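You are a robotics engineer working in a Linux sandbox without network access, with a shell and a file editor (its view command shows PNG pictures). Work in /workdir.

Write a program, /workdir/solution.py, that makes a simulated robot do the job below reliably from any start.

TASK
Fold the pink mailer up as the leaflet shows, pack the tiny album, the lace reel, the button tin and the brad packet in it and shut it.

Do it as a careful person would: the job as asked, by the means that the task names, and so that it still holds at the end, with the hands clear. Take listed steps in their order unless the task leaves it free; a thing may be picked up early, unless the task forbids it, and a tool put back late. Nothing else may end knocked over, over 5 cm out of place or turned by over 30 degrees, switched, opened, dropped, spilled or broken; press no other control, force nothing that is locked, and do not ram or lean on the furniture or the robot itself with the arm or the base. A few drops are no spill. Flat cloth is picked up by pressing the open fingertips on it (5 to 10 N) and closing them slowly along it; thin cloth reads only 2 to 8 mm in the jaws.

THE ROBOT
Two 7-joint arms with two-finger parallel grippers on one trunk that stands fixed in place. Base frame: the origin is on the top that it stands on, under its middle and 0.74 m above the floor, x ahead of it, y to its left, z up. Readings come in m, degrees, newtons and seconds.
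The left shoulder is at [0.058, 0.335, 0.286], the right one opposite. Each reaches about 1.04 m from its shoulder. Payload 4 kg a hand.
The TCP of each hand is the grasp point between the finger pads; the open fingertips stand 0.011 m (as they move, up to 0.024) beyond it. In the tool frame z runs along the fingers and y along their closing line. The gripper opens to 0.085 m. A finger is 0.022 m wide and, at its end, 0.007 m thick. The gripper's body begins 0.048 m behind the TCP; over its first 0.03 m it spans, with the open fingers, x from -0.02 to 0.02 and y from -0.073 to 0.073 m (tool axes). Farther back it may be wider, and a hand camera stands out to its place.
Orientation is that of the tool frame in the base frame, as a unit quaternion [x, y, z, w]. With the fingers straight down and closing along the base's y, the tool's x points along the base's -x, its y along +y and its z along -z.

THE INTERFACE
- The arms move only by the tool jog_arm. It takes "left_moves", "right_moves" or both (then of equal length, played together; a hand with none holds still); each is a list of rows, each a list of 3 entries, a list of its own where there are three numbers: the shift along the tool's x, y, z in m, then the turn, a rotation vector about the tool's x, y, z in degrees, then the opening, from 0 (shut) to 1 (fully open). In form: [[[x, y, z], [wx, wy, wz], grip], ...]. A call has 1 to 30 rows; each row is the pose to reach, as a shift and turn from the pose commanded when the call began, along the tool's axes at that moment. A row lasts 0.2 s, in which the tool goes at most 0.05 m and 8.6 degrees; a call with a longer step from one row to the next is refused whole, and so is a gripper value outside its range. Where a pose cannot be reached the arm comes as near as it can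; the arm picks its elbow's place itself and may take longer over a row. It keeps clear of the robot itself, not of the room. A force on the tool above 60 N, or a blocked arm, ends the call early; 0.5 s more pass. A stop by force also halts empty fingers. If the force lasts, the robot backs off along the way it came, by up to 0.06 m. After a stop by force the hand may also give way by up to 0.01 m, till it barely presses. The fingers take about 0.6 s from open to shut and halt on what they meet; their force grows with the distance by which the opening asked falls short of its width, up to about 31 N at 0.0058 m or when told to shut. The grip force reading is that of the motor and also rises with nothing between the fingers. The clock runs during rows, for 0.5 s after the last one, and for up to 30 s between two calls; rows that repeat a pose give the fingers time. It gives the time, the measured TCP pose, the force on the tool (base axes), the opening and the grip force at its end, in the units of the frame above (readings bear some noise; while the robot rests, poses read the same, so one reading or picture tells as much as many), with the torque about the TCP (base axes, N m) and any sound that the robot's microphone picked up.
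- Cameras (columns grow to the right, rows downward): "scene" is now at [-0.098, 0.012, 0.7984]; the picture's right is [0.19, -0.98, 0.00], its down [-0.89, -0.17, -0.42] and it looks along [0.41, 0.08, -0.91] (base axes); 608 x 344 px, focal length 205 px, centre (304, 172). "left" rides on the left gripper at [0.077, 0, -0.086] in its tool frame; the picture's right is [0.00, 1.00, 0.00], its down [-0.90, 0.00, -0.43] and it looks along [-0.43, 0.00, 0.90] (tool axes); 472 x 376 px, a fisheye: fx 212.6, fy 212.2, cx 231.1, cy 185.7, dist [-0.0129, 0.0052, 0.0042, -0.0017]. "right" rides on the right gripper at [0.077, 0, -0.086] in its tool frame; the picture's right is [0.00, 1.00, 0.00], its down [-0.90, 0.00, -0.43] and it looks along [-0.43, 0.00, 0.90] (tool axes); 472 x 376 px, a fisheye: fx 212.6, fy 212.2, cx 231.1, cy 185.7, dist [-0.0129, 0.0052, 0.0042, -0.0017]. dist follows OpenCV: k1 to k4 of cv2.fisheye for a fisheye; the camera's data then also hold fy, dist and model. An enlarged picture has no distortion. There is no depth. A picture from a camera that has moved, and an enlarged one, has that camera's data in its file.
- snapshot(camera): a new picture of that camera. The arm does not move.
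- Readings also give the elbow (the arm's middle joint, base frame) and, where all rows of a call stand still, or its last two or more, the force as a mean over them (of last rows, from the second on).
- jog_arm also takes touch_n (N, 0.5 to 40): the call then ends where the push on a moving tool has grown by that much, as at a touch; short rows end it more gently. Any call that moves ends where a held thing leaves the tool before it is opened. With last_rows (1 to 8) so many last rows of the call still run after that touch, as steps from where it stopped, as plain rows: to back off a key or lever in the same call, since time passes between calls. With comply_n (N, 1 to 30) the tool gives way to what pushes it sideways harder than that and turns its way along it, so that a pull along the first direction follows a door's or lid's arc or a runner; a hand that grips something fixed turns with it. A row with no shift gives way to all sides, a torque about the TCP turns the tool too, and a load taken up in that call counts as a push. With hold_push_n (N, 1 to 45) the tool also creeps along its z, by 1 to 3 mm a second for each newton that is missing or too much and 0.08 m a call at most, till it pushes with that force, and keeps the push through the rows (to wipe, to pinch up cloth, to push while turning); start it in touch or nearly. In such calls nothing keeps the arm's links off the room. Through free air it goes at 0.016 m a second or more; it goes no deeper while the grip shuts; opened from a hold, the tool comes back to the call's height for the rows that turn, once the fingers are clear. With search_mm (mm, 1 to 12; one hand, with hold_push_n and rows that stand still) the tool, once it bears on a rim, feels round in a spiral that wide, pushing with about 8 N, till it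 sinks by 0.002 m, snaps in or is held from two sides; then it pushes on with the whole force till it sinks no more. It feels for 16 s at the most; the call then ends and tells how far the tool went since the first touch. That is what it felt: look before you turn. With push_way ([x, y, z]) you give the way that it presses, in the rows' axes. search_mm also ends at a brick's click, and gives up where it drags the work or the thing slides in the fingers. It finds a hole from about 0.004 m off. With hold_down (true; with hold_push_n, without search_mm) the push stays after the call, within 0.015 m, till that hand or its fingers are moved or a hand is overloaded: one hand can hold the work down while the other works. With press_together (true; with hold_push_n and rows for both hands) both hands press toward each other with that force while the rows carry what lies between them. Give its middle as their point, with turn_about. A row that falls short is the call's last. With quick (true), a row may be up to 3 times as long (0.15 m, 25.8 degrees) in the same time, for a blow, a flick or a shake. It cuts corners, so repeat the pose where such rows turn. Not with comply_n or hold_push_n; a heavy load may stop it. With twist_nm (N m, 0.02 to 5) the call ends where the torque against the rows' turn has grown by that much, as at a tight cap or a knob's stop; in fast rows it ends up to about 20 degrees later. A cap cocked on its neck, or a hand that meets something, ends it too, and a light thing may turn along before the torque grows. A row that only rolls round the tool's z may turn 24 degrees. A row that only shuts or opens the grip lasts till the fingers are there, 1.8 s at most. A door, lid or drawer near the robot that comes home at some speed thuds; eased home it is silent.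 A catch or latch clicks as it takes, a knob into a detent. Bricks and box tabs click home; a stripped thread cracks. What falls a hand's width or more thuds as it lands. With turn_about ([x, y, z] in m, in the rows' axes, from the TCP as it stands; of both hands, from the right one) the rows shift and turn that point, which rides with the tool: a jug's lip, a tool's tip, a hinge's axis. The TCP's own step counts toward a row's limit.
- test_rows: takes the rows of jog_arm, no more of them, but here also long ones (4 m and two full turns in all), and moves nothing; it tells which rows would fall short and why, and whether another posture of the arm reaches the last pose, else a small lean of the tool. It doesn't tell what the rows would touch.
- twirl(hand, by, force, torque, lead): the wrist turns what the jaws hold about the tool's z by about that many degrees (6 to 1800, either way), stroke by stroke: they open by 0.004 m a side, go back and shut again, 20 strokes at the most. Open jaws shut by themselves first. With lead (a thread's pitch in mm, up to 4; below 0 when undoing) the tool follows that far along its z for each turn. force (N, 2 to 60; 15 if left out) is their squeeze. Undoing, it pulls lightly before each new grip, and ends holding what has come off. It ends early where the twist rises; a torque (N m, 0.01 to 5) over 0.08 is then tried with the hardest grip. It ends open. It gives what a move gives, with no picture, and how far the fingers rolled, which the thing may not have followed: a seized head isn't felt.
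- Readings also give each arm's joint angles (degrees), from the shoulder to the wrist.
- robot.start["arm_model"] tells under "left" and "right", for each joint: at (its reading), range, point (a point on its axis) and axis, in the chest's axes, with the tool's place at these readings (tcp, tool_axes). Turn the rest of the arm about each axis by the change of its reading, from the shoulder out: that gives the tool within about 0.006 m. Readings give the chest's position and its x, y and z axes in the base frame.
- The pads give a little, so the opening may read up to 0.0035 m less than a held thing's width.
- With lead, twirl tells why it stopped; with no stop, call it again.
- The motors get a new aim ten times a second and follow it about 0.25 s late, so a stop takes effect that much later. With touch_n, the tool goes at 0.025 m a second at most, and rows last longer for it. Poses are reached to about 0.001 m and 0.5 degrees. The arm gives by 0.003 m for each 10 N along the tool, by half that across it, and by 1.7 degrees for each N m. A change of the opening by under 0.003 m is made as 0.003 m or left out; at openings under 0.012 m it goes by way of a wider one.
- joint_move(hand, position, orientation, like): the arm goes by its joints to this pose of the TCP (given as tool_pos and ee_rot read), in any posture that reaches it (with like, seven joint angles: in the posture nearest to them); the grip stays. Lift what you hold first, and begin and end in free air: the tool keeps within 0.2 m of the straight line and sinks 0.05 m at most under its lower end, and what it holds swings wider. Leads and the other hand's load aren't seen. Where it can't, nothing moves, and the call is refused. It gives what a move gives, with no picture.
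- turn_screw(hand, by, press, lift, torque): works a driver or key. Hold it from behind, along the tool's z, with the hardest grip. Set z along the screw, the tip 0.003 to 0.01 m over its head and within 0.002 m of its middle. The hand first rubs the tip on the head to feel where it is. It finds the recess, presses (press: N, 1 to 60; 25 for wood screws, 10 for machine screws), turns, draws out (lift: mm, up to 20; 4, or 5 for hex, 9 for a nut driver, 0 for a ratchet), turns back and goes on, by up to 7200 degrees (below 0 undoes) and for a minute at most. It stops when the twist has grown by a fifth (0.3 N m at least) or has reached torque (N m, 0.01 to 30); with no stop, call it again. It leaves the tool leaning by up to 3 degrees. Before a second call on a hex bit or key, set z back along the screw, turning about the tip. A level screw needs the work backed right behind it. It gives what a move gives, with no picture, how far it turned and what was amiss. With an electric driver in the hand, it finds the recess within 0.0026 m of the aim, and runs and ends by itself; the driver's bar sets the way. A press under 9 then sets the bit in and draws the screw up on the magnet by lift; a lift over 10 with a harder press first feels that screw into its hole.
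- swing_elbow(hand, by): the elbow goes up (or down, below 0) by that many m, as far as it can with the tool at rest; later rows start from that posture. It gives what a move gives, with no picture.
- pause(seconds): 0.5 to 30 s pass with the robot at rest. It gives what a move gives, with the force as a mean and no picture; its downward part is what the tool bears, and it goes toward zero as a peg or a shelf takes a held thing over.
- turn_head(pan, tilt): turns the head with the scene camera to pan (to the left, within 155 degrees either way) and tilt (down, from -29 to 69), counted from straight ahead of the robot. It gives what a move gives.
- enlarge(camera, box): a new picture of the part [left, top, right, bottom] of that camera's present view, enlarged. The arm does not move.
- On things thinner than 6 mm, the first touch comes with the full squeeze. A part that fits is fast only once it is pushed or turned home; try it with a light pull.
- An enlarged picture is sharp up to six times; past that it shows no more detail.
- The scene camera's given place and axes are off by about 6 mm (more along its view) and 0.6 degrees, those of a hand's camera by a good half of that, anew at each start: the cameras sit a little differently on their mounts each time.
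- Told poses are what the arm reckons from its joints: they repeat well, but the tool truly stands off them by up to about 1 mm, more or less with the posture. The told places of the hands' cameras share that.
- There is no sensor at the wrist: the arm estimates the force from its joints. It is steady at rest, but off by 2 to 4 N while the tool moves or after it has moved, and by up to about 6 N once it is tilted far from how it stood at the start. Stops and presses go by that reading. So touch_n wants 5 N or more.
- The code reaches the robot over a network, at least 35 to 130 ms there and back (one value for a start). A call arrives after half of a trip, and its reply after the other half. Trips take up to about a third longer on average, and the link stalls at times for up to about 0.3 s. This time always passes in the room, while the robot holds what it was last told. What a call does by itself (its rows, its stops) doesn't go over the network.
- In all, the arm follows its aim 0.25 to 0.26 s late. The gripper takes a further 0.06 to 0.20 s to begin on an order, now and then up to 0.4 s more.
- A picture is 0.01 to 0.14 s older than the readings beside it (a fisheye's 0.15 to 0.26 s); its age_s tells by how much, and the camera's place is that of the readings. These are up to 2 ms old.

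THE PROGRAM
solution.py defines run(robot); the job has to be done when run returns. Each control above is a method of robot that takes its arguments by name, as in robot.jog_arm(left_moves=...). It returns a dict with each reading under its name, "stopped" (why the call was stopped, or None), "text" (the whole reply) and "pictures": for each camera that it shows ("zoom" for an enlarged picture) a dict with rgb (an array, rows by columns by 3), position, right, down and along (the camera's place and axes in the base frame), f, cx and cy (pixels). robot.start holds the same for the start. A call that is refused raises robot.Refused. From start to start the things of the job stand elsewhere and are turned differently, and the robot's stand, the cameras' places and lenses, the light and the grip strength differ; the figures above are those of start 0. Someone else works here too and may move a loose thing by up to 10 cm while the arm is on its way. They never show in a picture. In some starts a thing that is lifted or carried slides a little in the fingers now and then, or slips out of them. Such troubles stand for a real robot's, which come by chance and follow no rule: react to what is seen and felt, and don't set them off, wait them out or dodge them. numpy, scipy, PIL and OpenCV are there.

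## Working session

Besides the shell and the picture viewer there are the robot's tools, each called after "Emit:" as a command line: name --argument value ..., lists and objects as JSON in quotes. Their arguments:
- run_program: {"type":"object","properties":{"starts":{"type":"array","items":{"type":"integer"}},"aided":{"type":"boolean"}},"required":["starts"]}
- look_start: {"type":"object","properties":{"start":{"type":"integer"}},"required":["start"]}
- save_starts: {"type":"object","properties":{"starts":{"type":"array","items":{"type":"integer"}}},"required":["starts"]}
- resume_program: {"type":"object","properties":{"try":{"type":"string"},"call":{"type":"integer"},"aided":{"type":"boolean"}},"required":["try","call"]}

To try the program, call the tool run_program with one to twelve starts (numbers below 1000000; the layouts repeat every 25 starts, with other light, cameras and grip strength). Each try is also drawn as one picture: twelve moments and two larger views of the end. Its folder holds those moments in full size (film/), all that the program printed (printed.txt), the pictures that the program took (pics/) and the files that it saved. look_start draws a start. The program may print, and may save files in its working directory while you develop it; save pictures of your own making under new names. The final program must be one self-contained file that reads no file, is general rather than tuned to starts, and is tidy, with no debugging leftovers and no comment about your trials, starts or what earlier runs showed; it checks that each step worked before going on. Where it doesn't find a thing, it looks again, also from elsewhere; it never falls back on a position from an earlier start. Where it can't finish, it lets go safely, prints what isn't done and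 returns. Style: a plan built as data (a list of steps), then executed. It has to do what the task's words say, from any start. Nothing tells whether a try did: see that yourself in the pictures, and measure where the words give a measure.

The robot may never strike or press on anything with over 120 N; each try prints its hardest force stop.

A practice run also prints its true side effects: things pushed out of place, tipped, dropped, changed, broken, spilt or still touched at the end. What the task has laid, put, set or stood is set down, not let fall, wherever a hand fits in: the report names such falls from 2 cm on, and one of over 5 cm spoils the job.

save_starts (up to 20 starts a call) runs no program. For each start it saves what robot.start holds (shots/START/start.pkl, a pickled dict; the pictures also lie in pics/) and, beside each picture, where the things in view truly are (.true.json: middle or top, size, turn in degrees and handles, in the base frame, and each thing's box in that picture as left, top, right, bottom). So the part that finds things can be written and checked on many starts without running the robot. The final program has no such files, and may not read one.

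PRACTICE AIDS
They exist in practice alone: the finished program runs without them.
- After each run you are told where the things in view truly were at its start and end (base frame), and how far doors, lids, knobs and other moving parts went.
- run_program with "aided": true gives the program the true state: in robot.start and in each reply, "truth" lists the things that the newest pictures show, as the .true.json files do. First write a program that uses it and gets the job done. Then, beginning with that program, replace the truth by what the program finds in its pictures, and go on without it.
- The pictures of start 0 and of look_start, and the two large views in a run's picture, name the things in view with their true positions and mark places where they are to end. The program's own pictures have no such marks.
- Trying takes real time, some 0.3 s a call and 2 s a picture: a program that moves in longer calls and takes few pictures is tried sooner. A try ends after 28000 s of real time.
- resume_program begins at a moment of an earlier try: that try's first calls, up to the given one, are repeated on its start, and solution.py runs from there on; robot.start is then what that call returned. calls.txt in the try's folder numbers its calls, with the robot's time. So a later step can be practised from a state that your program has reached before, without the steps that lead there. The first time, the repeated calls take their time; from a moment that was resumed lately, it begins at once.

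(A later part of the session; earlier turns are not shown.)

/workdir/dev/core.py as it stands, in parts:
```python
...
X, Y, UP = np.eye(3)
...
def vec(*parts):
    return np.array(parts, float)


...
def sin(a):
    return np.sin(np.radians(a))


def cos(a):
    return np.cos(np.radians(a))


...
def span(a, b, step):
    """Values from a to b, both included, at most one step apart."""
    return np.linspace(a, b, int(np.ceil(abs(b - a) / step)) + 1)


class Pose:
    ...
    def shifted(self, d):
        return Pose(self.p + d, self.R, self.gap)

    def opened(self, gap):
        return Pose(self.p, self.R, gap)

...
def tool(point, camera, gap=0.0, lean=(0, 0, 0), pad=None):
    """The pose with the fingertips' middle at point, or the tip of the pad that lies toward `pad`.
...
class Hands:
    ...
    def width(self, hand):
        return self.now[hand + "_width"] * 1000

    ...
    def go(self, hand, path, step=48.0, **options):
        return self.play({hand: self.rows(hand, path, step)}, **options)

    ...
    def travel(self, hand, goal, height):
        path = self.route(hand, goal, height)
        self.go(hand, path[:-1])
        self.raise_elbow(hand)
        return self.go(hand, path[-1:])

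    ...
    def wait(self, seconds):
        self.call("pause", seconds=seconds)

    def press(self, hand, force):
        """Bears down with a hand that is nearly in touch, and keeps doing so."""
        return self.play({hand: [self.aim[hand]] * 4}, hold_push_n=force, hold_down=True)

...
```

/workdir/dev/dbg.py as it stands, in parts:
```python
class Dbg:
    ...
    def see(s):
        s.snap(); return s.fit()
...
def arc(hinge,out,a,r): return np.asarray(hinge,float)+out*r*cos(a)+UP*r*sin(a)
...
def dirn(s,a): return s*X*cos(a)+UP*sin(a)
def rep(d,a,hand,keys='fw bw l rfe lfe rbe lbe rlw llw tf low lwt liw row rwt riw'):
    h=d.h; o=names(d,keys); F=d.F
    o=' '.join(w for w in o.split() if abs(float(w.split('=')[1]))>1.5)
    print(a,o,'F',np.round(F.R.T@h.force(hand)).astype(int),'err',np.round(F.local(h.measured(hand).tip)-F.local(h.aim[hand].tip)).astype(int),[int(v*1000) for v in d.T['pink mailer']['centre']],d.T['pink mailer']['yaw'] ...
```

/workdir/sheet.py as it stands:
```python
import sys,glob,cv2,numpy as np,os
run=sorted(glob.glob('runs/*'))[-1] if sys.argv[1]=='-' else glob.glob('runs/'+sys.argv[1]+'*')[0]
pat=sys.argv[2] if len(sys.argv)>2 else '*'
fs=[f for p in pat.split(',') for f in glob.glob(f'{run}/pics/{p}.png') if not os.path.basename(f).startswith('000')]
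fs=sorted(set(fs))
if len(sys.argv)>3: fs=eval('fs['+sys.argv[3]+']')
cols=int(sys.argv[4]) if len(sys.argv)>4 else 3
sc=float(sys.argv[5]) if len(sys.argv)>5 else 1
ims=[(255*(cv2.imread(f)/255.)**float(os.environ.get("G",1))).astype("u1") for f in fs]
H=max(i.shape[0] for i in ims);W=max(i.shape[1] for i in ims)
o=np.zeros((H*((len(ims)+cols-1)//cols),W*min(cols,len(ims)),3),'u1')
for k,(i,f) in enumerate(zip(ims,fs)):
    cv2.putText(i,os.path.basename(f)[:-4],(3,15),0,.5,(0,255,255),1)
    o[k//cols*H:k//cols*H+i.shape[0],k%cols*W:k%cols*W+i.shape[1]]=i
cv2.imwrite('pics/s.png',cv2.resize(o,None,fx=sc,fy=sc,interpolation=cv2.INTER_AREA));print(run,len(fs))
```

```bash
cd /workdir; python3 sheet.py - '*zoom' '0::2' 3 .6;  tail -1 runs/052*/calls.txt
```

```text
runs/052_start13 5
104 182.0 s snapshot
```

View /workdir/pics/s.png

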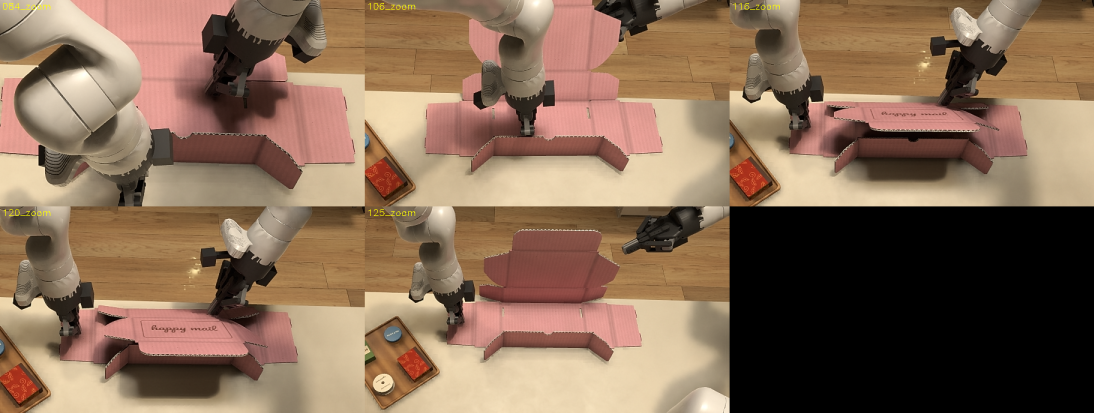

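```bash
cd /workdir; cat > dev/e11.py <<'E'
def ear(F,s,w,a,r=44,z=14):
    H=vec(s*105,w*66.5,0)
    e=s*X*cos(a)-w*Y*sin(a); n=-s*X*sin(a)-w*Y*cos(a)
    lean=s*X*np.interp(a,[0,60,150],[50,45,10])-Y*np.interp(a,[0,90],[0,24]) if w>0 else s*X*8-n*10
    return F(tool(H+r*e-13*n+UP*(z+(np.interp(a,[40,120],[18,0]) if w>0 else 0)),s*X,0,lean))
def ears(d,s,hand):
    h=d.h; F=d.see(); d.view=((s*90,0,50),45)
    for w,a0 in ((1,-35),(-1,-65)):
        P=lambda a,**k: ear(F,s,w,a,**k)
        if w>0: h.travel(hand,P(a0,r=110),110)
        else: h.go(hand,[P(-10,r=90,z=100),P(a0,z=100),P(a0)])
        h.go(hand,[P(a) for a in span(a0,155,15)]); rep(d,155,hand)
        h.wait(3)
        h.go(hand,[P(a) for a in span(155,60,15)]+[P(60,r=75)]); rep(d,'free',hand)
        h.go(hand,[P(60,r=75,z=100)])
def run(robot):
    d=Dbg(robot); h=d.h; F=d.see()
    h.go('left',[F(tool((-212,0,100),-X,0,-X*15))])
    h.go('right',[F(tool((220,100,130),-X,0,X*40)),F(tool((220,-20,130),-X,0,X*15))])
    h.travel('right',F(tool((45,-8,4),X,0,X*10)),120); h.press('right',30)
    ears(d,-1,'left')
E
cat dev/core.py dev/dbg.py dev/e11.py > solution.py
```

```text
(no output)
```

Emit:
resume_program --try "052_start13" --call 104 --aided true

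```text
start 13: the program ran to its end; ended at 225 s after 22 calls; force stops 0; side effects: swap box is still touched; picture: runs/053_start13/film.png
truly, at the start (base frame, m): pink mailer middle [0.298, -0.162, 0.002], turned 100.0 degrees; tiny album middle [0.271, 0.174, 0.014], turned 132.0 degrees; pink mailer inside top [0.294, -0.163, 0.003], turned 100.0 degrees; lace reel middle [0.218, 0.24, 0.014], turned 129.0 degrees; button tin middle [0.349, 0.236, 0.014], turned 121.0 degrees; brad packet middle [0.298, 0.3, 0.013], turned 125.0 degrees; pink mailer right front ear middle [0.37, -0.012, 0.002], turned to -0.0 degrees (shut 90.0, open 0.0); pink mailer right outer wall middle [0.273, -0.024, 0.002], turned to 0.0 degrees (shut 90.0, open 0.0); pink mailer front wall middle [0.395, -0.144, 0.002], turned to 0.0 degrees (shut 90.0, open 0.0); pink mailer right wall top middle [0.266, 0.012, 0.002], turned to 0.0 degrees (shut 90.0, open 0.0); pink mailer right inner wall middle [0.26, 0.046, 0.002], turned to 0.0 degrees (shut 90.0, open 0.0); wooden goods platter middle [0.285, 0.236, 0.005], turned 129.0 degrees; pink mailer right back ear middle [0.178, -0.047, 0.002], turned to 0.0 degrees (shut 90.0, open 0.0); pink mailer back wall middle [0.201, -0.18, 0.002], turned to -0.0 degrees (shut 90.0, open 0.0); pink mailer left front ear middle [0.419, -0.277, 0.002], turned to -0.0 degrees (shut 90.0, open 0.0); pink mailer left outer wall middle [0.324, -0.301, 0.002], turned to 0.0 degrees (shut 90.0, open 0.0)
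truly, at the end (base frame, m): pink mailer middle [0.404, -0.141, 0.002], turned -89.0 degrees; tiny album middle [0.271, 0.174, 0.014], turned 132.0 degrees; pink mailer inside top [0.408, -0.141, 0.003], turned -89.0 degrees; lace reel middle [0.218, 0.24, 0.014], turned 129.0 degrees; button tin middle [0.349, 0.236, 0.014], turned 121.0 degrees; brad packet middle [0.298, 0.3, 0.013], turned 125.0 degrees; pink mailer front wall middle [0.336, -0.142, 0.034], turned to 87.3 degrees (shut 90.0, open 0.0); pink mailer back wall middle [0.476, -0.14, 0.034], turned to 80.0 degrees (shut 90.0, open 0.0); pink mailer right outer wall middle [0.406, -0.282, 0.002], turned to 0.2 degrees (shut 90.0, open 0.0); pink mailer left front ear middle [0.365, -0.037, 0.034], turned to 90.4 degrees (shut 90.0, open 0.0); pink mailer right front ear middle [0.317, -0.269, 0.032], turned to -43.1 degrees (shut 90.0, open 0.0); pink mailer left lid wing middle [0.491, -0.019, 0.131], turned to -1.1 degrees (shut 90.0, open 0.0); pink mailer left back ear middle [0.445, -0.037, 0.037], turned to 92.1 degrees (shut 90.0, open 0.0); pink mailer left wall top middle [0.402, 0.036, 0.002], turned to 0.9 degrees (shut 90.0, open 0.0); pink mailer right back ear middle [0.487, -0.273, 0.031], turned to -17.7 degrees (shut 90.0, open 0.0); pink mailer left outer wall middle [0.402, 0.0, 0.002], turned to 0.0 degrees (shut 90.0, open 0.0)
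truly, parts that move: pink mailer right front ear turns from 90 (shut) to 0 (open) degrees: -0 at the start, -43.4 to -0 on the way, -43.1 at the end; pink mailer right outer wall turns from 90 (shut) to 0 (open) degrees: 0 at the start, 0 to 0.6 on the way, 0.2 at the end; pink mailer front wall turns from 90 (shut) to 0 (open) degrees: 0 at the start, 0 to 96 on the way, 87.3 at the end; pink mailer right wall top turns from 90 (shut) to 0 (open) degrees: 0 at the start, 0 to 0 on the way, -0 at the end; pink mailer right inner wall turns from 90 (shut) to 0 (open) degrees: 0 at the start, 0 to 0 on the way, -0 at the end; pink mailer right back ear turns from 90 (shut) to 0 (open) degrees: 0 at the start, -36.4 to 0.1 on the way, -17.7 at the end; pink mailer back wall turns from 90 (shut) to 0 (open) degrees: -0 at the start, -0 to 150 on the way, 80 at the end; pink mailer left front ear turns from 90 (shut) to 0 (open) degrees: -0 at the start, -43.4 to 157.5 on the way, 90.4 at the end
155 bw=80 fw=96 lbe=159 rbe=-18 rfe=-43 F [ 0 -3  2] err [-1  0  0] [394, -143, 2] -85.0
free bw=80 fw=96 lbe=92 lfe=-43 rbe=-18 rfe=-43 F [1 0 2] err [-1  1  0] [395, -142, 2] -85.0
155 bw=80 fw=88 lbe=92 lfe=157 rbe=-18 rfe=-43 F [-1  0  3] err [0 2 2] [404, -141, 2] -89.0
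free bw=80 fw=87 lbe=92 lfe=90 rbe=-18 rfe=-43 F [ 2 -2 -1] err [0 1 0] [404, -141, 2] -89.0
```

```bash
cd /workdir; python3 sheet.py - '*zoom' ':' 4 .5;  tail -1 runs/053*/calls.txt
```

```text
runs/053_start13 4
126 224.6 s jog_arm
```

View /workdir/pics/s.png

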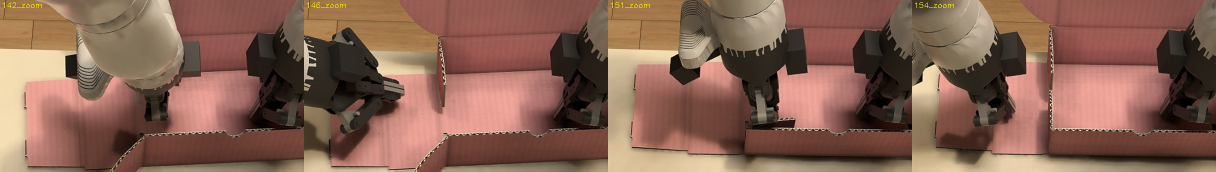

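```bash
cd /workdir; cat > dev/e12.py <<'E'
def side(d,s,hand,y0=-8,hookcam=None):
    h=d.h; F=d.see(); out=s*X; d.view=((s*130,0,50),50); cam=out
    if hookcam is None:
        hook=lambda a,r,z=0,l=8: F(tool(arc(vec(s*176.6,0,0),out,a,r)+UP*(z+1.5)+out*11,cam,0,out*l))
    else:
        hook=lambda a,r,z=0,l=8: F(tool(arc(vec(s*176.6,0,0),out,a,r)+UP*z,hookcam,40,out*l,out))
    h.travel(hand,hook(0,80,20),100)
    h.go(hand,[hook(0,75,5),hook(0,74,-.3)],step=20)
    h.go(hand,[hook(0,57,-.3)]*2+[hook(a,57) for a in span(5,60,5)],step=5); rep(d,'hooked',hand)
    h.go(hand,[hook(55,80,0,15),hook(40,100,0,15)]); rep(d,'free',hand)
    if d.T[('left' if s<0 else 'right')+' inner wall']['now']<12: return
    lift=lambda a,r: F(tool(arc(vec(s*108.4,y0,0),out,a,r)+(out*.75+UP*.65)*11*np.interp(a,[40,90],[1,.9]),cam,0,out*np.interp(a,[30,100],[42,22])))
    def roll(a,r=45):
        c=vec(s*105,y0,68)+r*dirn(s,a)+1.5*dirn(s,a-90)+out*11*np.clip(2*cos(a-90),-1,1)
        return F(tool(c,cam,0,out*np.interp(a,[90,180,270],[25,5,-3])))
    h.travel(hand,lift(3,150),60)
    h.go(hand,[lift(3,114)]+[lift(a,114) for a in span(3,40,6)],step=20); rep(d,40,hand)
    h.go(hand,[lift(a,114) for a in span(40,105,8)],step=25); rep(d,'up',hand)
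    for a in (140,170,185,200,220,240,255,270,280):
        if h.go(hand,[roll(a)],step=10,touch_n=20): rep(d,a,hand); break
        rep(d,a,hand)
def run(robot):
    d=Dbg(robot); side(d,-1,'left')
E
cat dev/core.py dev/dbg.py dev/e12.py > solution.py
```

```text
(no output)
```

Emit:
resume_program --try "053_start13" --call 126 --aided true

```text
start 13: the program ran to its end; ended at 257 s after 33 calls; force stops 0; side effects: swap box is still touched; picture: runs/054_start13/film.png
truly, at the start (base frame, m): pink mailer middle [0.298, -0.162, 0.002], turned 100.0 degrees; tiny album middle [0.271, 0.174, 0.014], turned 132.0 degrees; pink mailer inside top [0.294, -0.163, 0.003], turned 100.0 degrees; lace reel middle [0.218, 0.24, 0.014], turned 129.0 degrees; button tin middle [0.349, 0.236, 0.014], turned 121.0 degrees; brad packet middle [0.298, 0.3, 0.013], turned 125.0 degrees; pink mailer right front ear middle [0.37, -0.012, 0.002], turned to -0.0 degrees (shut 90.0, open 0.0); pink mailer right outer wall middle [0.273, -0.024, 0.002], turned to 0.0 degrees (shut 90.0, open 0.0); pink mailer front wall middle [0.395, -0.144, 0.002], turned to 0.0 degrees (shut 90.0, open 0.0); pink mailer right wall top middle [0.266, 0.012, 0.002], turned to 0.0 degrees (shut 90.0, open 0.0); pink mailer right inner wall middle [0.26, 0.046, 0.002], turned to 0.0 degrees (shut 90.0, open 0.0); wooden goods platter middle [0.285, 0.236, 0.005], turned 129.0 degrees; pink mailer right back ear middle [0.178, -0.047, 0.002], turned to 0.0 degrees (shut 90.0, open 0.0); pink mailer back wall middle [0.201, -0.18, 0.002], turned to -0.0 degrees (shut 90.0, open 0.0); pink mailer left front ear middle [0.419, -0.277, 0.002], turned to -0.0 degrees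 (shut 90.0, open 0.0); pink mailer left outer wall middle [0.324, -0.301, 0.002], turned to 0.0 degrees (shut 90.0, open 0.0)
truly, at the end (base frame, m): pink mailer middle [0.404, -0.141, 0.002], turned -89.0 degrees; tiny album middle [0.271, 0.174, 0.014], turned 132.0 degrees; pink mailer inside top [0.408, -0.141, 0.003], turned -89.0 degrees; lace reel middle [0.218, 0.24, 0.014], turned 129.0 degrees; button tin middle [0.349, 0.236, 0.014], turned 121.0 degrees; brad packet middle [0.298, 0.3, 0.013], turned 125.0 degrees; pink mailer left front ear middle [0.364, -0.032, 0.034], turned to 81.2 degrees (shut 90.0, open 0.0); pink mailer left back ear middle [0.445, -0.037, 0.037], turned to 92.1 degrees (shut 90.0, open 0.0); pink mailer left outer wall middle [0.402, 0.0, 0.002], turned to 0.7 degrees (shut 90.0, open 0.0); pink mailer front wall middle [0.336, -0.142, 0.034], turned to 87.3 degrees (shut 90.0, open 0.0); pink mailer left wall top middle [0.402, 0.036, 0.002], turned to -0.5 degrees (shut 90.0, open 0.0); pink mailer back wall middle [0.476, -0.14, 0.034], turned to 80.0 degrees (shut 90.0, open 0.0); pink mailer right outer wall middle [0.406, -0.282, 0.002], turned to 0.2 degrees (shut 90.0, open 0.0); pink mailer right front ear middle [0.317, -0.269, 0.032], turned to -43.1 degrees (shut 90.0, open 0.0); pink mailer left inner wall middle [0.401, 0.068, 0.016], turned to 25.3 degrees (shut 90.0, open 0.0); pink mailer right back ear middle [0.487, -0.273, 0.031], turned to -17.7 degrees (shut 90.0, open 0.0)
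truly, parts that move: pink mailer right front ear turns from 90 (shut) to 0 (open) degrees: -0 at the start, -43.2 to -0 on the way, -43.1 at the end; pink mailer right outer wall turns from 90 (shut) to 0 (open) degrees: 0 at the start, 0 to 0.6 on the way, 0.2 at the end; pink mailer front wall turns from 90 (shut) to 0 (open) degrees: 0 at the start, 0 to 95.8 on the way, 87.3 at the end; pink mailer right wall top turns from 90 (shut) to 0 (open) degrees: 0 at the start, 0 to 0 on the way, -0 at the end; pink mailer right inner wall turns from 90 (shut) to 0 (open) degrees: 0 at the start, 0 to 0 on the way, -0 at the end; pink mailer right back ear turns from 90 (shut) to 0 (open) degrees: 0 at the start, -17.8 to 0 on the way, -17.7 at the end; pink mailer back wall turns from 90 (shut) to 0 (open) degrees: -0 at the start, -0 to 89.4 on the way, 80 at the end; pink mailer left front ear turns from 90 (shut) to 0 (open) degrees: -0 at the start, -43.3 to 157.5 on the way, 81.2 at the end
hooked bw=80 fw=87 lfe=90 liw=58 lwt=4 rbe=-18 rfe=-43 F [-8 -4 13] err [-3  1  5] [404, -141, 2] -89.0
free bw=80 fw=87 liw=25 rbe=-18 rfe=-43 rlw=16 F [1 0 2] err [0 0 0] [404, -141, 2] -89.0
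40 bw=80 fw=87 lfe=90 liw=25 rbe=-18 rfe=-43 F [1 1 1] err [-1  0  1] [404, -141, 2] -89.0
up bw=80 fw=87 lbe=92 lfe=90 rbe=-18 rfe=-43 F [ 1 -2  1] err [-1  1  1] [404, -141, 2] -89.0
140 bw=80 fw=87 lbe=92 lfe=90 rbe=-18 rfe=-43 F [0 1 2] err [-1  1  0] [404, -141, 2] -89.0
170 bw=80 fw=87 lbe=92 lfe=90 rbe=-18 rfe=-43 F [0 0 1] err [0 1 0] [404, -141, 2] -89.0
185 bw=80 fw=87 lbe=92 lfe=90 rbe=-18 rfe=-43 F [-1 -2  0] err [0 1 0] [404, -141, 2] -89.0
200 bw=80 fw=87 lbe=92 lfe=90 rbe=-18 rfe=-43 F [ 0 -1  0] err [-1  1 -1] [404, -141, 2] -89.0
220 bw=80 fw=87 lbe=92 lfe=90 rbe=-18 rfe=-43 F [2 0 1] err [0 1 0] [404, -141, 2] -89.0
240 bw=80 fw=87 lbe=92 lfe=90 rbe=-18 rfe=-43 F [1 0 0] err [0 0 0] [404, -141, 2] -89.0
255 bw=80 fw=87 lbe=92 lfe=90 rbe=-18 rfe=-43 F [1 0 0] err [-1  1  0] [404, -141, 2] -89.0
270 bw=80 fw=87 lbe=92 lfe=89 liw=25 rbe=-18 rfe=-43 F [1 0 1] err [0 0 0] [404, -141, 2] -89.0
280 bw=80 fw=87 lbe=92 lfe=81 liw=25 rbe=-18 rfe=-43 F [1 0 0] err [0 1 0] [404, -141, 2] -89.0
```

```bash
cd /workdir; python3 sheet.py - '*zoom' ':' 4 .5;  tail -1 runs/054*/calls.txt
```

```text
runs/054_start13 13
159 257.1 s enlarge
```

View /workdir/pics/s.png

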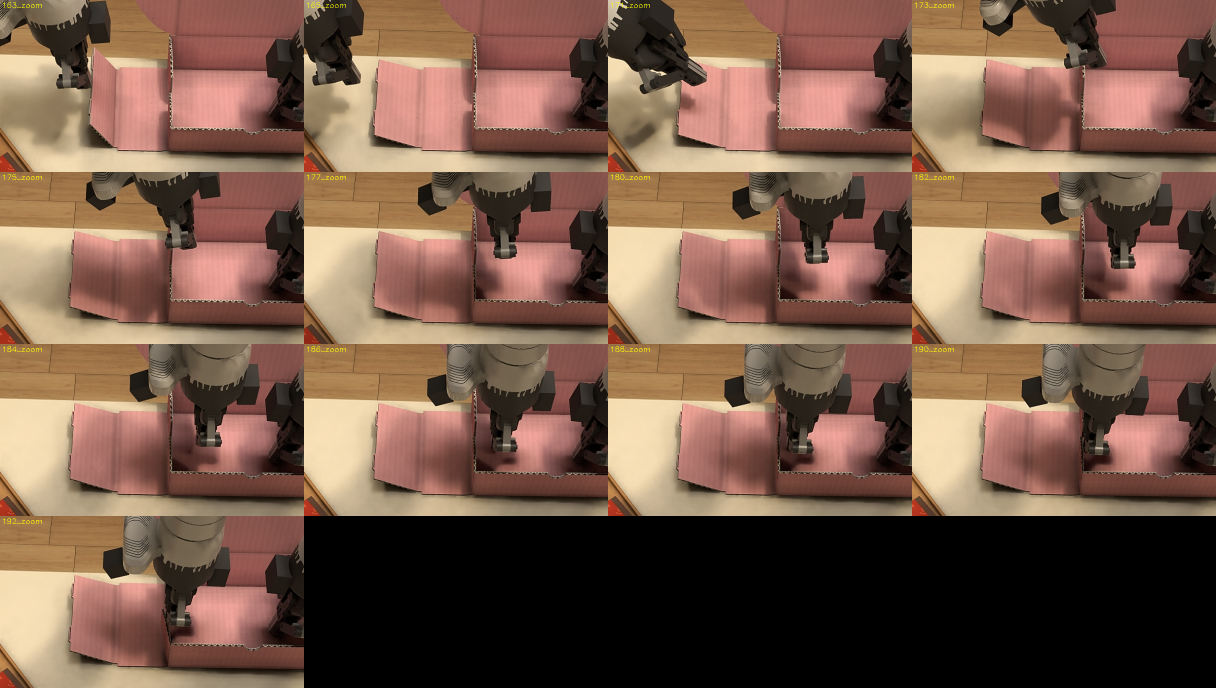

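```bash
cd /workdir; sed -n 127,138p runs/054*/calls.txt; cat > dev/e12.py <<'E'
def finger(F,corner,cam,out,lean,toward=-1):
    """closed fingers whose tip corner on the side toward*out is at corner"""
    p=tool(corner,cam,0,out*lean)
    side=p.R[:,0]*np.sign(p.R[:,0]@out)
    return F(p.shifted(-toward*11*side))
def side(d,s,hand,y0=-8):
    h=d.h; F=d.see(); out=s*X; d.view=((s*130,0,50),50); cam=out
    lift=lambda a,r: finger(F,arc(vec(s*108.4,y0,0),out,a,r),cam,out,np.interp(a,[30,100],[42,22]))
    def roll(a,r=45):
        c=vec(s*105,y0,68)+r*dirn(s,a)+1.5*dirn(s,a-90)
        return finger(F,c,cam,out,np.interp(a,[90,180,270],[25,5,-3]),-np.clip(2*cos(a-90),-1,1))
    h.go(hand,[lift(8.3,112).shifted(F.R@out*40)])
    h.go(hand,[lift(a,112) for a in span(8.3,40,6)],step=20); rep(d,40,hand)
    h.go(hand,[lift(a,112) for a in span(40,105,8)],step=25); rep(d,'up',hand)
    for a in (140,170,185,200,220,240,255,270,280):
        if h.go(hand,[roll(a)],step=10,touch_n=20): rep(d,a,hand); break
        rep(d,a,hand)
def run(robot):
    d=Dbg(robot); side(d,-1,'left')
E
cat dev/core.py dev/dbg.py dev/e12.py > solution.py
```

```text
127 224.7 s snapshot
128 226.3 s jog_arm
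129 227.2 s jog_arm
130 228.4 s jog_arm
131 232.6 s jog_arm
132 232.6 s enlarge
133 233.8 s jog_arm
134 233.9 s enlarge
135 235.5 s jog_arm
136 237.3 s swing_elbow
137 238.1 s jog_arm
138 241.4 s jog_arm
```

Emit:
resume_program --try "054_start13" --call 133 --aided true

```text
start 13: the program ran to its end; ended at 250 s after 20 calls; force stops 1, the hardest at 60 N; side effects: swap box is still touched; swap box left inner is still touched; picture: runs/055_start13/film.png
truly, at the start (base frame, m): pink mailer middle [0.298, -0.162, 0.002], turned 100.0 degrees; tiny album middle [0.271, 0.174, 0.014], turned 132.0 degrees; pink mailer inside top [0.294, -0.163, 0.003], turned 100.0 degrees; lace reel middle [0.218, 0.24, 0.014], turned 129.0 degrees; button tin middle [0.349, 0.236, 0.014], turned 121.0 degrees; brad packet middle [0.298, 0.3, 0.013], turned 125.0 degrees; pink mailer right front ear middle [0.37, -0.012, 0.002], turned to -0.0 degrees (shut 90.0, open 0.0); pink mailer right outer wall middle [0.273, -0.024, 0.002], turned to 0.0 degrees (shut 90.0, open 0.0); pink mailer front wall middle [0.395, -0.144, 0.002], turned to 0.0 degrees (shut 90.0, open 0.0); pink mailer right wall top middle [0.266, 0.012, 0.002], turned to 0.0 degrees (shut 90.0, open 0.0); pink mailer right inner wall middle [0.26, 0.046, 0.002], turned to 0.0 degrees (shut 90.0, open 0.0); wooden goods platter middle [0.285, 0.236, 0.005], turned 129.0 degrees; pink mailer right back ear middle [0.178, -0.047, 0.002], turned to 0.0 degrees (shut 90.0, open 0.0); pink mailer back wall middle [0.201, -0.18, 0.002], turned to -0.0 degrees (shut 90.0, open 0.0); pink mailer left front ear middle [0.419, -0.277, 0.002], turned to -0.0 degrees (shut 90.0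, open 0.0); pink mailer left outer wall middle [0.324, -0.301, 0.002], turned to 0.0 degrees (shut 90.0, open 0.0)
truly, at the end (base frame, m): pink mailer middle [0.402, -0.122, 0.002], turned -91.0 degrees; tiny album middle [0.271, 0.174, 0.014], turned 132.0 degrees; pink mailer inside top [0.406, -0.122, 0.003], turned -91.0 degrees; lace reel middle [0.218, 0.24, 0.014], turned 129.0 degrees; button tin middle [0.349, 0.236, 0.014], turned 121.0 degrees; brad packet middle [0.298, 0.3, 0.013], turned 125.0 degrees; pink mailer left inner wall middle [0.403, -0.036, 0.05], turned to 120.7 degrees (shut 90.0, open 0.0); pink mailer left wall top middle [0.404, -0.013, 0.07], turned to 16.1 degrees (shut 90.0, open 0.0); pink mailer left outer wall middle [0.404, -0.013, 0.034], turned to 88.9 degrees (shut 90.0, open 0.0); pink mailer left front ear middle [0.365, -0.016, 0.034], turned to 90.0 degrees (shut 90.0, open 0.0); pink mailer left back ear middle [0.445, -0.017, 0.037], turned to 89.4 degrees (shut 90.0, open 0.0); pink mailer right outer wall middle [0.399, -0.263, 0.002], turned to 0.1 degrees (shut 90.0, open 0.0); pink mailer front wall middle [0.334, -0.121, 0.034], turned to 87.2 degrees (shut 90.0, open 0.0); pink mailer back wall middle [0.473, -0.123, 0.034], turned to 81.2 degrees (shut 90.0, open 0.0); pink mailer right front ear middle [0.311, -0.247, 0.032], turned to -43.0 degrees (shut 90.0, open 0.0); pink mailer right back ear middle [0.48, -0.257, 0.031], turned to -17.7 degrees (shut 90.0, open 0.0)
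truly, parts that move: pink mailer right front ear turns from 90 (shut) to 0 (open) degrees: -0 at the start, -43.1 to -0 on the way, -43 at the end; pink mailer right outer wall turns from 90 (shut) to 0 (open) degrees: 0 at the start, 0 to 0.2 on the way, 0.1 at the end; pink mailer front wall turns from 90 (shut) to 0 (open) degrees: 0 at the start, 0 to 87.3 on the way, 87.2 at the end; pink mailer right wall top turns from 90 (shut) to 0 (open) degrees: 0 at the start, 0 to 0 on the way, -0 at the end; pink mailer right inner wall turns from 90 (shut) to 0 (open) degrees: 0 at the start, 0 to 0 on the way, 0 at the end; pink mailer right back ear turns from 90 (shut) to 0 (open) degrees: 0 at the start, -17.7 to 0 on the way, -17.7 at the end; pink mailer back wall turns from 90 (shut) to 0 (open) degrees: -0 at the start, -0 to 81.2 on the way, 81.2 at the end; pink mailer left front ear turns from 90 (shut) to 0 (open) degrees: -0 at the start, -0 to 90.4 on the way, 90 at the end
40 bw=80 fw=87 lfe=90 liw=41 low=20 lwt=7 rbe=-18 rfe=-43 F [-2 -1  0] err [-1  0  0] [404, -141, 2] -89.0
up bw=80 fw=87 lbe=92 lfe=90 liw=47 low=83 lwt=9 rfe=-43 F [-1  0  2] err [0 0 0] [404, -141, 2] -89.0
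140 bw=80 fw=87 lbe=92 lfe=90 liw=53 low=86 lwt=10 rfe=-43 F [ 1 -1  3] err [-1  1  1] [404, -141, 2] -89.0
170 bw=80 fw=87 lbe=92 lfe=90 liw=72 low=90 lwt=14 rfe=-43 F [-2 -1  4] err [-1  0  1] [404, -141, 2] -89.0
185 bw=80 fw=87 lbe=92 lfe=90 liw=92 low=90 lwt=12 rfe=-43 F [-1 -1  3] err [0 0 0] [404, -141, 2] -89.0
200 bw=80 fw=87 lbe=92 lfe=90 liw=106 low=90 lwt=11 rfe=-43 F [0 0 3] err [0 0 0] [404, -141, 2] -89.0
220 bw=80 fw=87 lbe=90 lfe=90 liw=124 low=89 lwt=10 rbe=-18 rfe=-43 F [1 1 3] err [0 0 0] [404, -141, 2] -89.0
240 bw=81 fw=87 lbe=90 lfe=90 liw=128 low=90 lwt=18 rbe=-18 rfe=-43 F [7 0 3] err [4 0 3] [404, -141, 2] -89.0
255 bw=81 fw=87 lbe=89 lfe=90 liw=121 low=89 lwt=16 rbe=-18 rfe=-43 F [ 1 -2  1] err [0 0 0] [402, -122, 2] -91.0
```

```bash
cd /workdir; python3 sheet.py - '*zoom' ':' 4 .5;  tail -1 runs/055*/calls.txt
```

```text
runs/055_start13 9
153 249.6 s enlarge
```

View /workdir/pics/s.png

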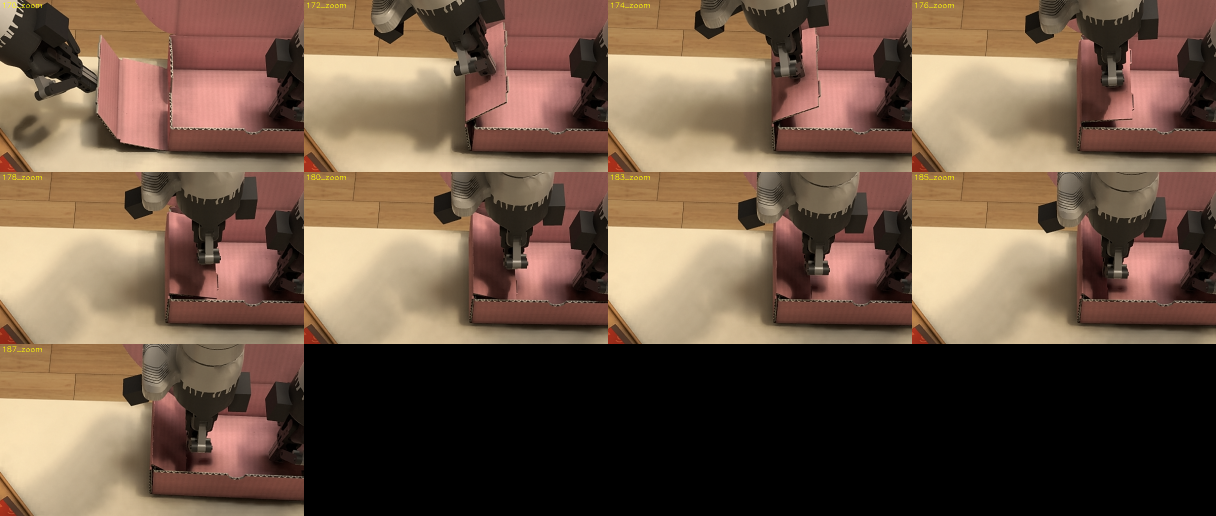

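```bash
cd /workdir; cat > dev/e12.py <<'E'
def side(d,s,hand,y0=-18,ly=12):
    h=d.h; F=d.see(); out=s*X; d.view=((s*110,0,50),45); cam=Y
    def P(c,lean,gap=0,back=1,ly=ly):
        p=tool(c,cam,gap,out*lean-Y*ly,-out)
        return F(p.shifted(p.R[:,1]*np.sign(p.R[:,1]@out)*9*back))
    lift=lambda a,r: P(arc(vec(s*108.4,y0,0),out,a,r),np.interp(a,[30,100],[45,22]),ly=np.interp(a,[20,70],[0,ly]))
    def roll(a,gap,r=45):
        c=vec(s*105,y0,70)+r*dirn(s,a)+3*dirn(s,a-90)
        return P(c,np.interp(a,[90,180,230],[25,5,0]),gap,np.clip(2*cos(a-90),0,1))
    h.travel(hand,lift(8.3,112).shifted(F.R@out*45),60)
    h.go(hand,[lift(a,112) for a in span(8.3,40,6)],step=20); rep(d,40,hand)
    h.go(hand,[lift(a,112) for a in span(40,105,8)],step=25); rep(d,'up',hand)
    for a,g in ((140,0),(155,10),(160,35),(165,62),(185,62),(200,60),(215,54),(228,46)):
        if h.go(hand,[roll(a,g)],step=10): rep(d,a,hand); break
        rep(d,(a,h.width(hand)),hand)
    sq=lambda g,z,o=0: F(tool(vec(s*(110.5-o),y0,z),cam,g,-Y*ly,out))
    for g,z in ((36,31),(28,28),(20,26),(12,25)):
        h.go(hand,[sq(g,z)]*2); rep(d,(g,h.width(hand)),hand)
    h.go(hand,[sq(0,25,5)]*4); rep(d,(0,h.width(hand)),hand)
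def run(robot):
    d=Dbg(robot); side(d,-1,'left')
E
cat dev/core.py dev/dbg.py dev/e12.py > solution.py
```

```text
(no output)
```

Emit:
resume_program --try "054_start13" --call 133 --aided true

```text
start 13: the program ran to its end; ended at 262 s after 34 calls; force stops 0; side effects: swap box is still touched; swap box left side is still touched; swap box left inner is still touched; picture: runs/056_start13/film.png
truly, at the start (base frame, m): pink mailer middle [0.298, -0.162, 0.002], turned 100.0 degrees; tiny album middle [0.271, 0.174, 0.014], turned 132.0 degrees; pink mailer inside top [0.294, -0.163, 0.003], turned 100.0 degrees; lace reel middle [0.218, 0.24, 0.014], turned 129.0 degrees; button tin middle [0.349, 0.236, 0.014], turned 121.0 degrees; brad packet middle [0.298, 0.3, 0.013], turned 125.0 degrees; pink mailer right front ear middle [0.37, -0.012, 0.002], turned to -0.0 degrees (shut 90.0, open 0.0); pink mailer right outer wall middle [0.273, -0.024, 0.002], turned to 0.0 degrees (shut 90.0, open 0.0); pink mailer front wall middle [0.395, -0.144, 0.002], turned to 0.0 degrees (shut 90.0, open 0.0); pink mailer right wall top middle [0.266, 0.012, 0.002], turned to 0.0 degrees (shut 90.0, open 0.0); pink mailer right inner wall middle [0.26, 0.046, 0.002], turned to 0.0 degrees (shut 90.0, open 0.0); wooden goods platter middle [0.285, 0.236, 0.005], turned 129.0 degrees; pink mailer right back ear middle [0.178, -0.047, 0.002], turned to 0.0 degrees (shut 90.0, open 0.0); pink mailer back wall middle [0.201, -0.18, 0.002], turned to -0.0 degrees (shut 90.0, open 0.0); pink mailer left front ear middle [0.419, -0.277, 0.002], turned to -0.0 degrees (shut 90.0, open 0.0); pink mailer left outer wall middle [0.324, -0.301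, 0.002], turned to 0.0 degrees (shut 90.0, open 0.0)
truly, at the end (base frame, m): pink mailer middle [0.404, -0.141, 0.002], turned -89.0 degrees; tiny album middle [0.271, 0.174, 0.014], turned 132.0 degrees; pink mailer inside top [0.408, -0.141, 0.003], turned -89.0 degrees; lace reel middle [0.218, 0.24, 0.014], turned 129.0 degrees; button tin middle [0.349, 0.236, 0.014], turned 121.0 degrees; brad packet middle [0.298, 0.3, 0.013], turned 125.0 degrees; pink mailer left front ear middle [0.365, -0.036, 0.034], turned to 89.9 degrees (shut 90.0, open 0.0); pink mailer left inner wall middle [0.403, -0.039, 0.038], turned to 122.2 degrees (shut 90.0, open 0.0); pink mailer left outer wall middle [0.403, -0.033, 0.034], turned to 90.4 degrees (shut 90.0, open 0.0); pink mailer left wall top middle [0.403, -0.036, 0.068], turned to 57.3 degrees (shut 90.0, open 0.0); pink mailer left back ear middle [0.444, -0.035, 0.036], turned to 90.0 degrees (shut 90.0, open 0.0); pink mailer front wall middle [0.336, -0.142, 0.034], turned to 87.3 degrees (shut 90.0, open 0.0); pink mailer back wall middle [0.475, -0.14, 0.034], turned to 82.5 degrees (shut 90.0, open 0.0); pink mailer right outer wall middle [0.406, -0.282, 0.002], turned to 0.2 degrees (shut 90.0, open 0.0); pink mailer right front ear middle [0.317, -0.269, 0.032], turned to -43.1 degrees (shut 90.0, open 0.0); pink mailer right back ear middle [0.486, -0.273, 0.031], turned to -17.7 degrees (shut 90.0, open 0.0)
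truly, parts that move: pink mailer right front ear turns from 90 (shut) to 0 (open) degrees: -0 at the start, -43.1 to -0 on the way, -43.1 at the end; pink mailer right outer wall turns from 90 (shut) to 0 (open) degrees: 0 at the start, 0 to 0.2 on the way, 0.2 at the end; pink mailer front wall turns from 90 (shut) to 0 (open) degrees: 0 at the start, 0 to 87.3 on the way, 87.3 at the end; pink mailer right wall top turns from 90 (shut) to 0 (open) degrees: 0 at the start, 0 to 0 on the way, -0 at the end; pink mailer right inner wall turns from 90 (shut) to 0 (open) degrees: 0 at the start, 0 to 0 on the way, 0 at the end; pink mailer right back ear turns from 90 (shut) to 0 (open) degrees: 0 at the start, -17.7 to 0 on the way, -17.7 at the end; pink mailer back wall turns from 90 (shut) to 0 (open) degrees: -0 at the start, -0 to 82.5 on the way, 82.5 at the end; pink mailer left front ear turns from 90 (shut) to 0 (open) degrees: -0 at the start, -0 to 90.4 on the way, 89.9 at the end
40 bw=80 fw=87 lfe=90 liw=44 low=18 lwt=8 rbe=-18 rfe=-43 F [-1  0  0] err [ 0  1 -1] [404, -141, 2] -89.0
up bw=80 fw=87 lbe=92 lfe=90 liw=53 low=78 lwt=11 rfe=-43 F [0 1 4] err [0 0 0] [404, -141, 2] -89.0
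(140, 0.0) bw=80 fw=87 lbe=92 lfe=90 liw=57 low=81 lwt=12 rfe=-43 F [-1  0  3] err [0 1 0] [404, -141, 2] -89.0
(155, 9.9) bw=80 fw=87 lbe=92 lfe=90 liw=63 low=86 lwt=12 rfe=-43 F [0 0 5] err [0 0 0] [404, -141, 2] -89.0
(160, 35.4) bw=80 fw=87 lbe=92 lfe=90 liw=67 low=87 lwt=12 rfe=-43 F [ 1 -1  3] err [0 0 0] [404, -141, 2] -89.0
(165, 62.6) bw=80 fw=87 lbe=92 lfe=90 liw=71 low=89 lwt=11 rfe=-43 F [ 1 -1  3] err [0 0 0] [404, -141, 2] -89.0
(185, 62.6) bw=80 fw=87 lbe=92 lfe=90 liw=87 low=90 lwt=12 rbe=-18 rfe=-43 F [-1 -1  3] err [-1  0  1] [404, -141, 2] -89.0
(200, 59.5) bw=80 fw=87 lbe=92 lfe=90 liw=100 low=90 lwt=12 rbe=-18 rfe=-43 F [ 1 -1  4] err [-1  0  1] [404, -141, 2] -89.0
(215, 54.699999999999996) bw=80 fw=87 lbe=92 lfe=90 liw=115 low=90 lwt=12 rbe=-18 rfe=-43 F [ 1 -1  4] err [-1  0  0] [404, -141, 2] -89.0
(228, 45.900000000000006) bw=80 fw=87 lbe=90 lfe=90 liw=127 low=90 lwt=11 rbe=-18 rfe=-43 F [ 2 -1  3] err [0 0 0] [404, -141, 2] -89.0
(36, 36.4) bw=81 fw=87 lbe=90 lfe=90 liw=128 low=90 lwt=15 rbe=-18 rfe=-43 F [ 2 -1  5] err [1 0 1] [404, -141, 2] -89.0
(28, 28.6) bw=81 fw=87 lbe=90 lfe=90 liw=126 low=90 lwt=27 rbe=-18 rfe=-43 F [ 3 -1  5] err [1 0 2] [404, -141, 2] -89.0
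(20, 21.1) bw=82 fw=87 lbe=90 lfe=90 liw=124 low=90 lwt=39 rbe=-18 rfe=-43 F [2 0 5] err [1 1 2] [404, -141, 2] -89.0
(12, 15.0) bw=82 fw=87 lbe=90 lfe=90 liw=124 low=90 lwt=48 rbe=-18 rfe=-43 F [5 1 1] err [2 0 0] [404, -141, 2] -89.0
(0, 9.2) bw=82 fw=87 lbe=90 lfe=90 liw=122 low=90 lwt=57 rbe=-18 rfe=-43 F [3 1 0] err [ 0  1 -1] [404, -141, 2] -89.0
```

```bash
cd /workdir; python3 sheet.py - '*zoom' '-12:' 4 .5;  tail -1 runs/056*/calls.txt
```

```text
runs/056_start13 12
167 261.8 s enlarge
```

View /workdir/pics/s.png

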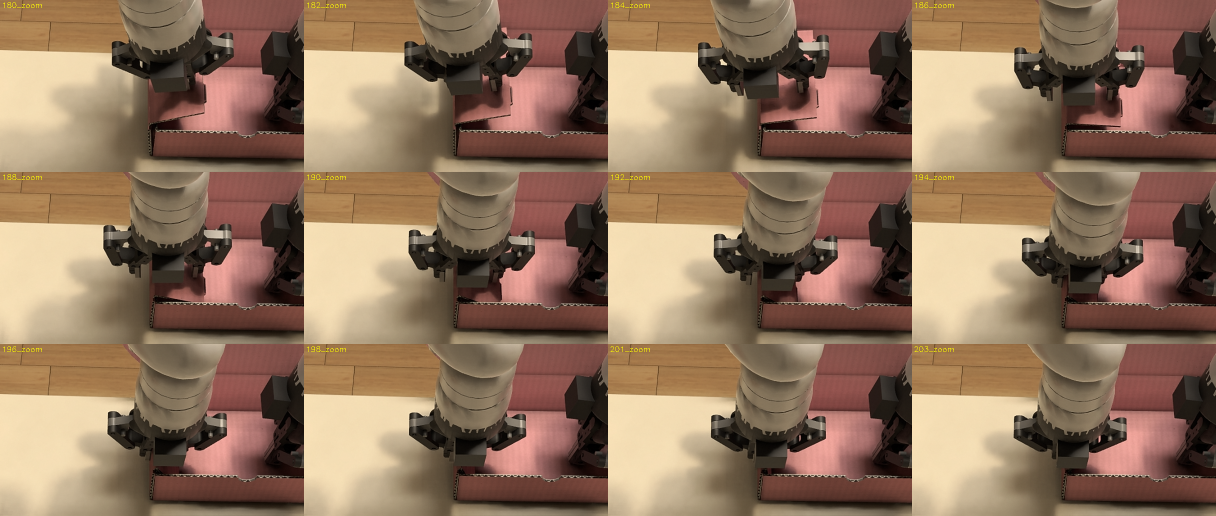

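```bash
cd /workdir; cat > dev/e13.py <<'E'
def run(robot):
    d=Dbg(robot,dict(left=0,right=0)); h=d.h; F=d.see(); s=-1; hand='left'; d.view=((s*110,0,50),45)
    p=h.aim[hand]
    for dz in (4,8,12):
        h.go(hand,[p.shifted(-UP*dz)]*2); rep(d,(dz,h.width(hand)),hand)
    h.go(hand,[p.shifted(UP*6).opened(14)]*4); rep(d,('14',h.width(hand)),hand)
    h.go(hand,[p.shifted(UP*6).opened(8)]*4); rep(d,('8',h.width(hand),h.now['left_gripper_force']),hand)
    for dz in (0,6,12):
        h.go(hand,[p.shifted(-UP*dz).opened(8)]*2); rep(d,(dz,h.width(hand)),hand)
    h.go(hand,[p.opened(40)]*4); rep(d,('40',h.width(hand)),hand)
    print(h.now['text'][:300])
E
cat dev/core.py dev/dbg.py dev/e13.py > solution.py
```

```text
(no output)
```

Emit:
resume_program --try "056_start13" --call 166 --aided true

```text
start 13: the program ran to its end; ended at 274 s after 19 calls; force stops 0; side effects: swap box is still touched; swap box left inner is still touched; picture: runs/057_start13/film.png
truly, at the start (base frame, m): pink mailer middle [0.298, -0.162, 0.002], turned 100.0 degrees; tiny album middle [0.271, 0.174, 0.014], turned 132.0 degrees; pink mailer inside top [0.294, -0.163, 0.003], turned 100.0 degrees; lace reel middle [0.218, 0.24, 0.014], turned 129.0 degrees; button tin middle [0.349, 0.236, 0.014], turned 121.0 degrees; brad packet middle [0.298, 0.3, 0.013], turned 125.0 degrees; pink mailer right front ear middle [0.37, -0.012, 0.002], turned to -0.0 degrees (shut 90.0, open 0.0); pink mailer right outer wall middle [0.273, -0.024, 0.002], turned to 0.0 degrees (shut 90.0, open 0.0); pink mailer front wall middle [0.395, -0.144, 0.002], turned to 0.0 degrees (shut 90.0, open 0.0); pink mailer right wall top middle [0.266, 0.012, 0.002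], turned to 0.0 degrees (shut 90.0, open 0.0); pink mailer right inner wall middle [0.26, 0.046, 0.002], turned to 0.0 degrees (shut 90.0, open 0.0); wooden goods platter middle [0.285, 0.236, 0.005], turned 129.0 degrees; pink mailer right back ear middle [0.178, -0.047, 0.002], turned to 0.0 degrees (shut 90.0, open 0.0); pink mailer back wall middle [0.201, -0.18, 0.002], turned to -0.0 degrees (shut 90.0, open 0.0); pink mailer left front ear middle [0.419, -0.277, 0.002], turned to -0.0 degrees (shut 90.0, open 0.0); pink mailer left outer wall middle [0.324, -0.301, 0.002], turned to 0.0 degrees (shut 90.0, open 0.0)
truly, at the end (base frame, m): pink mailer middle [0.404, -0.141, 0.002], turned -89.0 degrees; tiny album middle [0.271, 0.174, 0.014], turned 132.0 degrees; pink mailer inside top [0.408, -0.141, 0.003], turned -89.0 degrees; lace reel middle [0.218, 0.24, 0.014], turned 129.0 degrees; button tin middle [0.349, 0.236, 0.014], turned 121.0 degrees; brad packet middle [0.298, 0.3, 0.013], turned 125.0 degrees; pink mailer left front ear middle [0.365, -0.036, 0.034], turned to 89.6 degrees (shut 90.0, open 0.0); pink mailer left outer wall middle [0.403, -0.032, 0.034], turned to 89.3 degrees (shut 90.0, open 0.0); pink mailer left inner wall middle [0.403, -0.048, 0.041], turned to 112.5 degrees (shut 90.0, open 0.0); pink mailer left wall top middle [0.403, -0.034, 0.069], turned to 48.1 degrees (shut 90.0, open 0.0); pink mailer front wall middle [0.336, -0.142, 0.034], turned to 87.4 degrees (shut 90.0, open 0.0); pink mailer back wall middle [0.475, -0.14, 0.034], turned to 83.1 degrees (shut 90.0, open 0.0); pink mailer right outer wall middle [0.406, -0.282, 0.002], turned to 0.2 degrees (shut 90.0, open 0.0); pink mailer right front ear middle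 [0.318, -0.269, 0.032], turned to -43.1 degrees (shut 90.0, open 0.0); pink mailer right back ear middle [0.485, -0.273, 0.031], turned to -17.7 degrees (shut 90.0, open 0.0); pink mailer right wall top middle [0.407, -0.317, 0.002], turned to -0.0 degrees (shut 90.0, open 0.0)
truly, parts that move: pink mailer right front ear turns from 90 (shut) to 0 (open) degrees: -0 at the start, -43.1 to -0 on the way, -43.1 at the end; pink mailer right outer wall turns from 90 (shut) to 0 (open) degrees: 0 at the start, 0 to 0.2 on the way, 0.2 at the end; pink mailer front wall turns from 90 (shut) to 0 (open) degrees: 0 at the start, 0 to 87.4 on the way, 87.4 at the end; pink mailer right wall top turns from 90 (shut) to 0 (open) degrees: 0 at the start, 0 to 0 on the way, -0 at the end; pink mailer right inner wall turns from 90 (shut) to 0 (open) degrees: 0 at the start, 0 to 0 on the way, 0 at the end; pink mailer right back ear turns from 90 (shut) to 0 (open) degrees: 0 at the start, -17.7 to 0 on the way, -17.7 at the end; pink mailer back wall turns from 90 (shut) to 0 (open) degrees: -0 at the start, -0 to 83.1 on the way, 83.1 at the end; pink mailer left front ear turns from 90 (shut) to 0 (open) degrees: -0 at the start, -0 to 90.4 on the way, 89.6 at the end
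(4, 9.2) bw=83 fw=87 lbe=90 lfe=90 liw=121 low=90 lwt=58 rbe=-18 rfe=-43 F [ 2 -1  8] err [0 0 4] [404, -141, 2] -89.0
(8, 9.2) bw=83 fw=87 lbe=90 lfe=90 liw=121 low=90 lwt=59 rbe=-18 rfe=-43 F [ 0 -2 14] err [0 0 8] [404, -141, 2] -89.0
(12, 9.2) bw=83 fw=87 lbe=90 lfe=90 liw=120 low=90 lwt=60 rbe=-18 rfe=-43 F [-2 -4 22] err [ 0  0 12] [404, -141, 2] -89.0
('14', 14.3) bw=83 fw=87 lbe=90 lfe=90 liw=121 low=90 lwt=54 rbe=-18 rfe=-43 F [ 2  0 -2] err [0 0 0] [404, -141, 2] -89.0
('8', 9.2, 12.5) bw=83 fw=87 lbe=90 lfe=90 liw=121 low=90 lwt=59 rbe=-18 rfe=-43 F [3 0 0] err [0 0 0] [404, -141, 2] -89.0
(0, 9.2) bw=83 fw=87 lbe=90 lfe=90 liw=120 low=90 lwt=60 rbe=-18 rfe=-43 F [ 0 -2  9] err [0 0 5] [404, -141, 2] -89.0
(6, 9.2) bw=83 fw=87 lbe=90 lfe=90 liw=119 low=90 lwt=60 rbe=-18 rfe=-43 F [-2 -3 17] err [0 0 9] [404, -141, 2] -89.0
(12, 9.2) bw=83 fw=87 lbe=90 lfe=90 liw=119 low=90 rbe=-18 rfe=-43 F [-3 -2 18] err [ 0  1 10] [404, -141, 2] -89.0
('40', 40.800000000000004) bw=83 fw=87 lbe=90 lfe=90 liw=112 low=89 lwt=48 rbe=-18 rfe=-43 F [ 1 -1  2] err [-2  0  0] [404, -141, 2] -89.0
time_s: 273.5
left_tool_pos: [0.3807, -0.0347, 0.0479]
left_ee_rot: [0.995, 0.007, 0.102, 0.0]
left_ft_force: [-0.7, -1.4, 1.7]
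left_mean force: [0.3, -1.27, 1.54]
left_torque: [0.19, -0.03, 0.09]
left_width: 0.0408
left_gripper_force: 0.8
left_joint angles: [30.4, 46.6, -37.7, 104.8, -122.6, -44.5,
```

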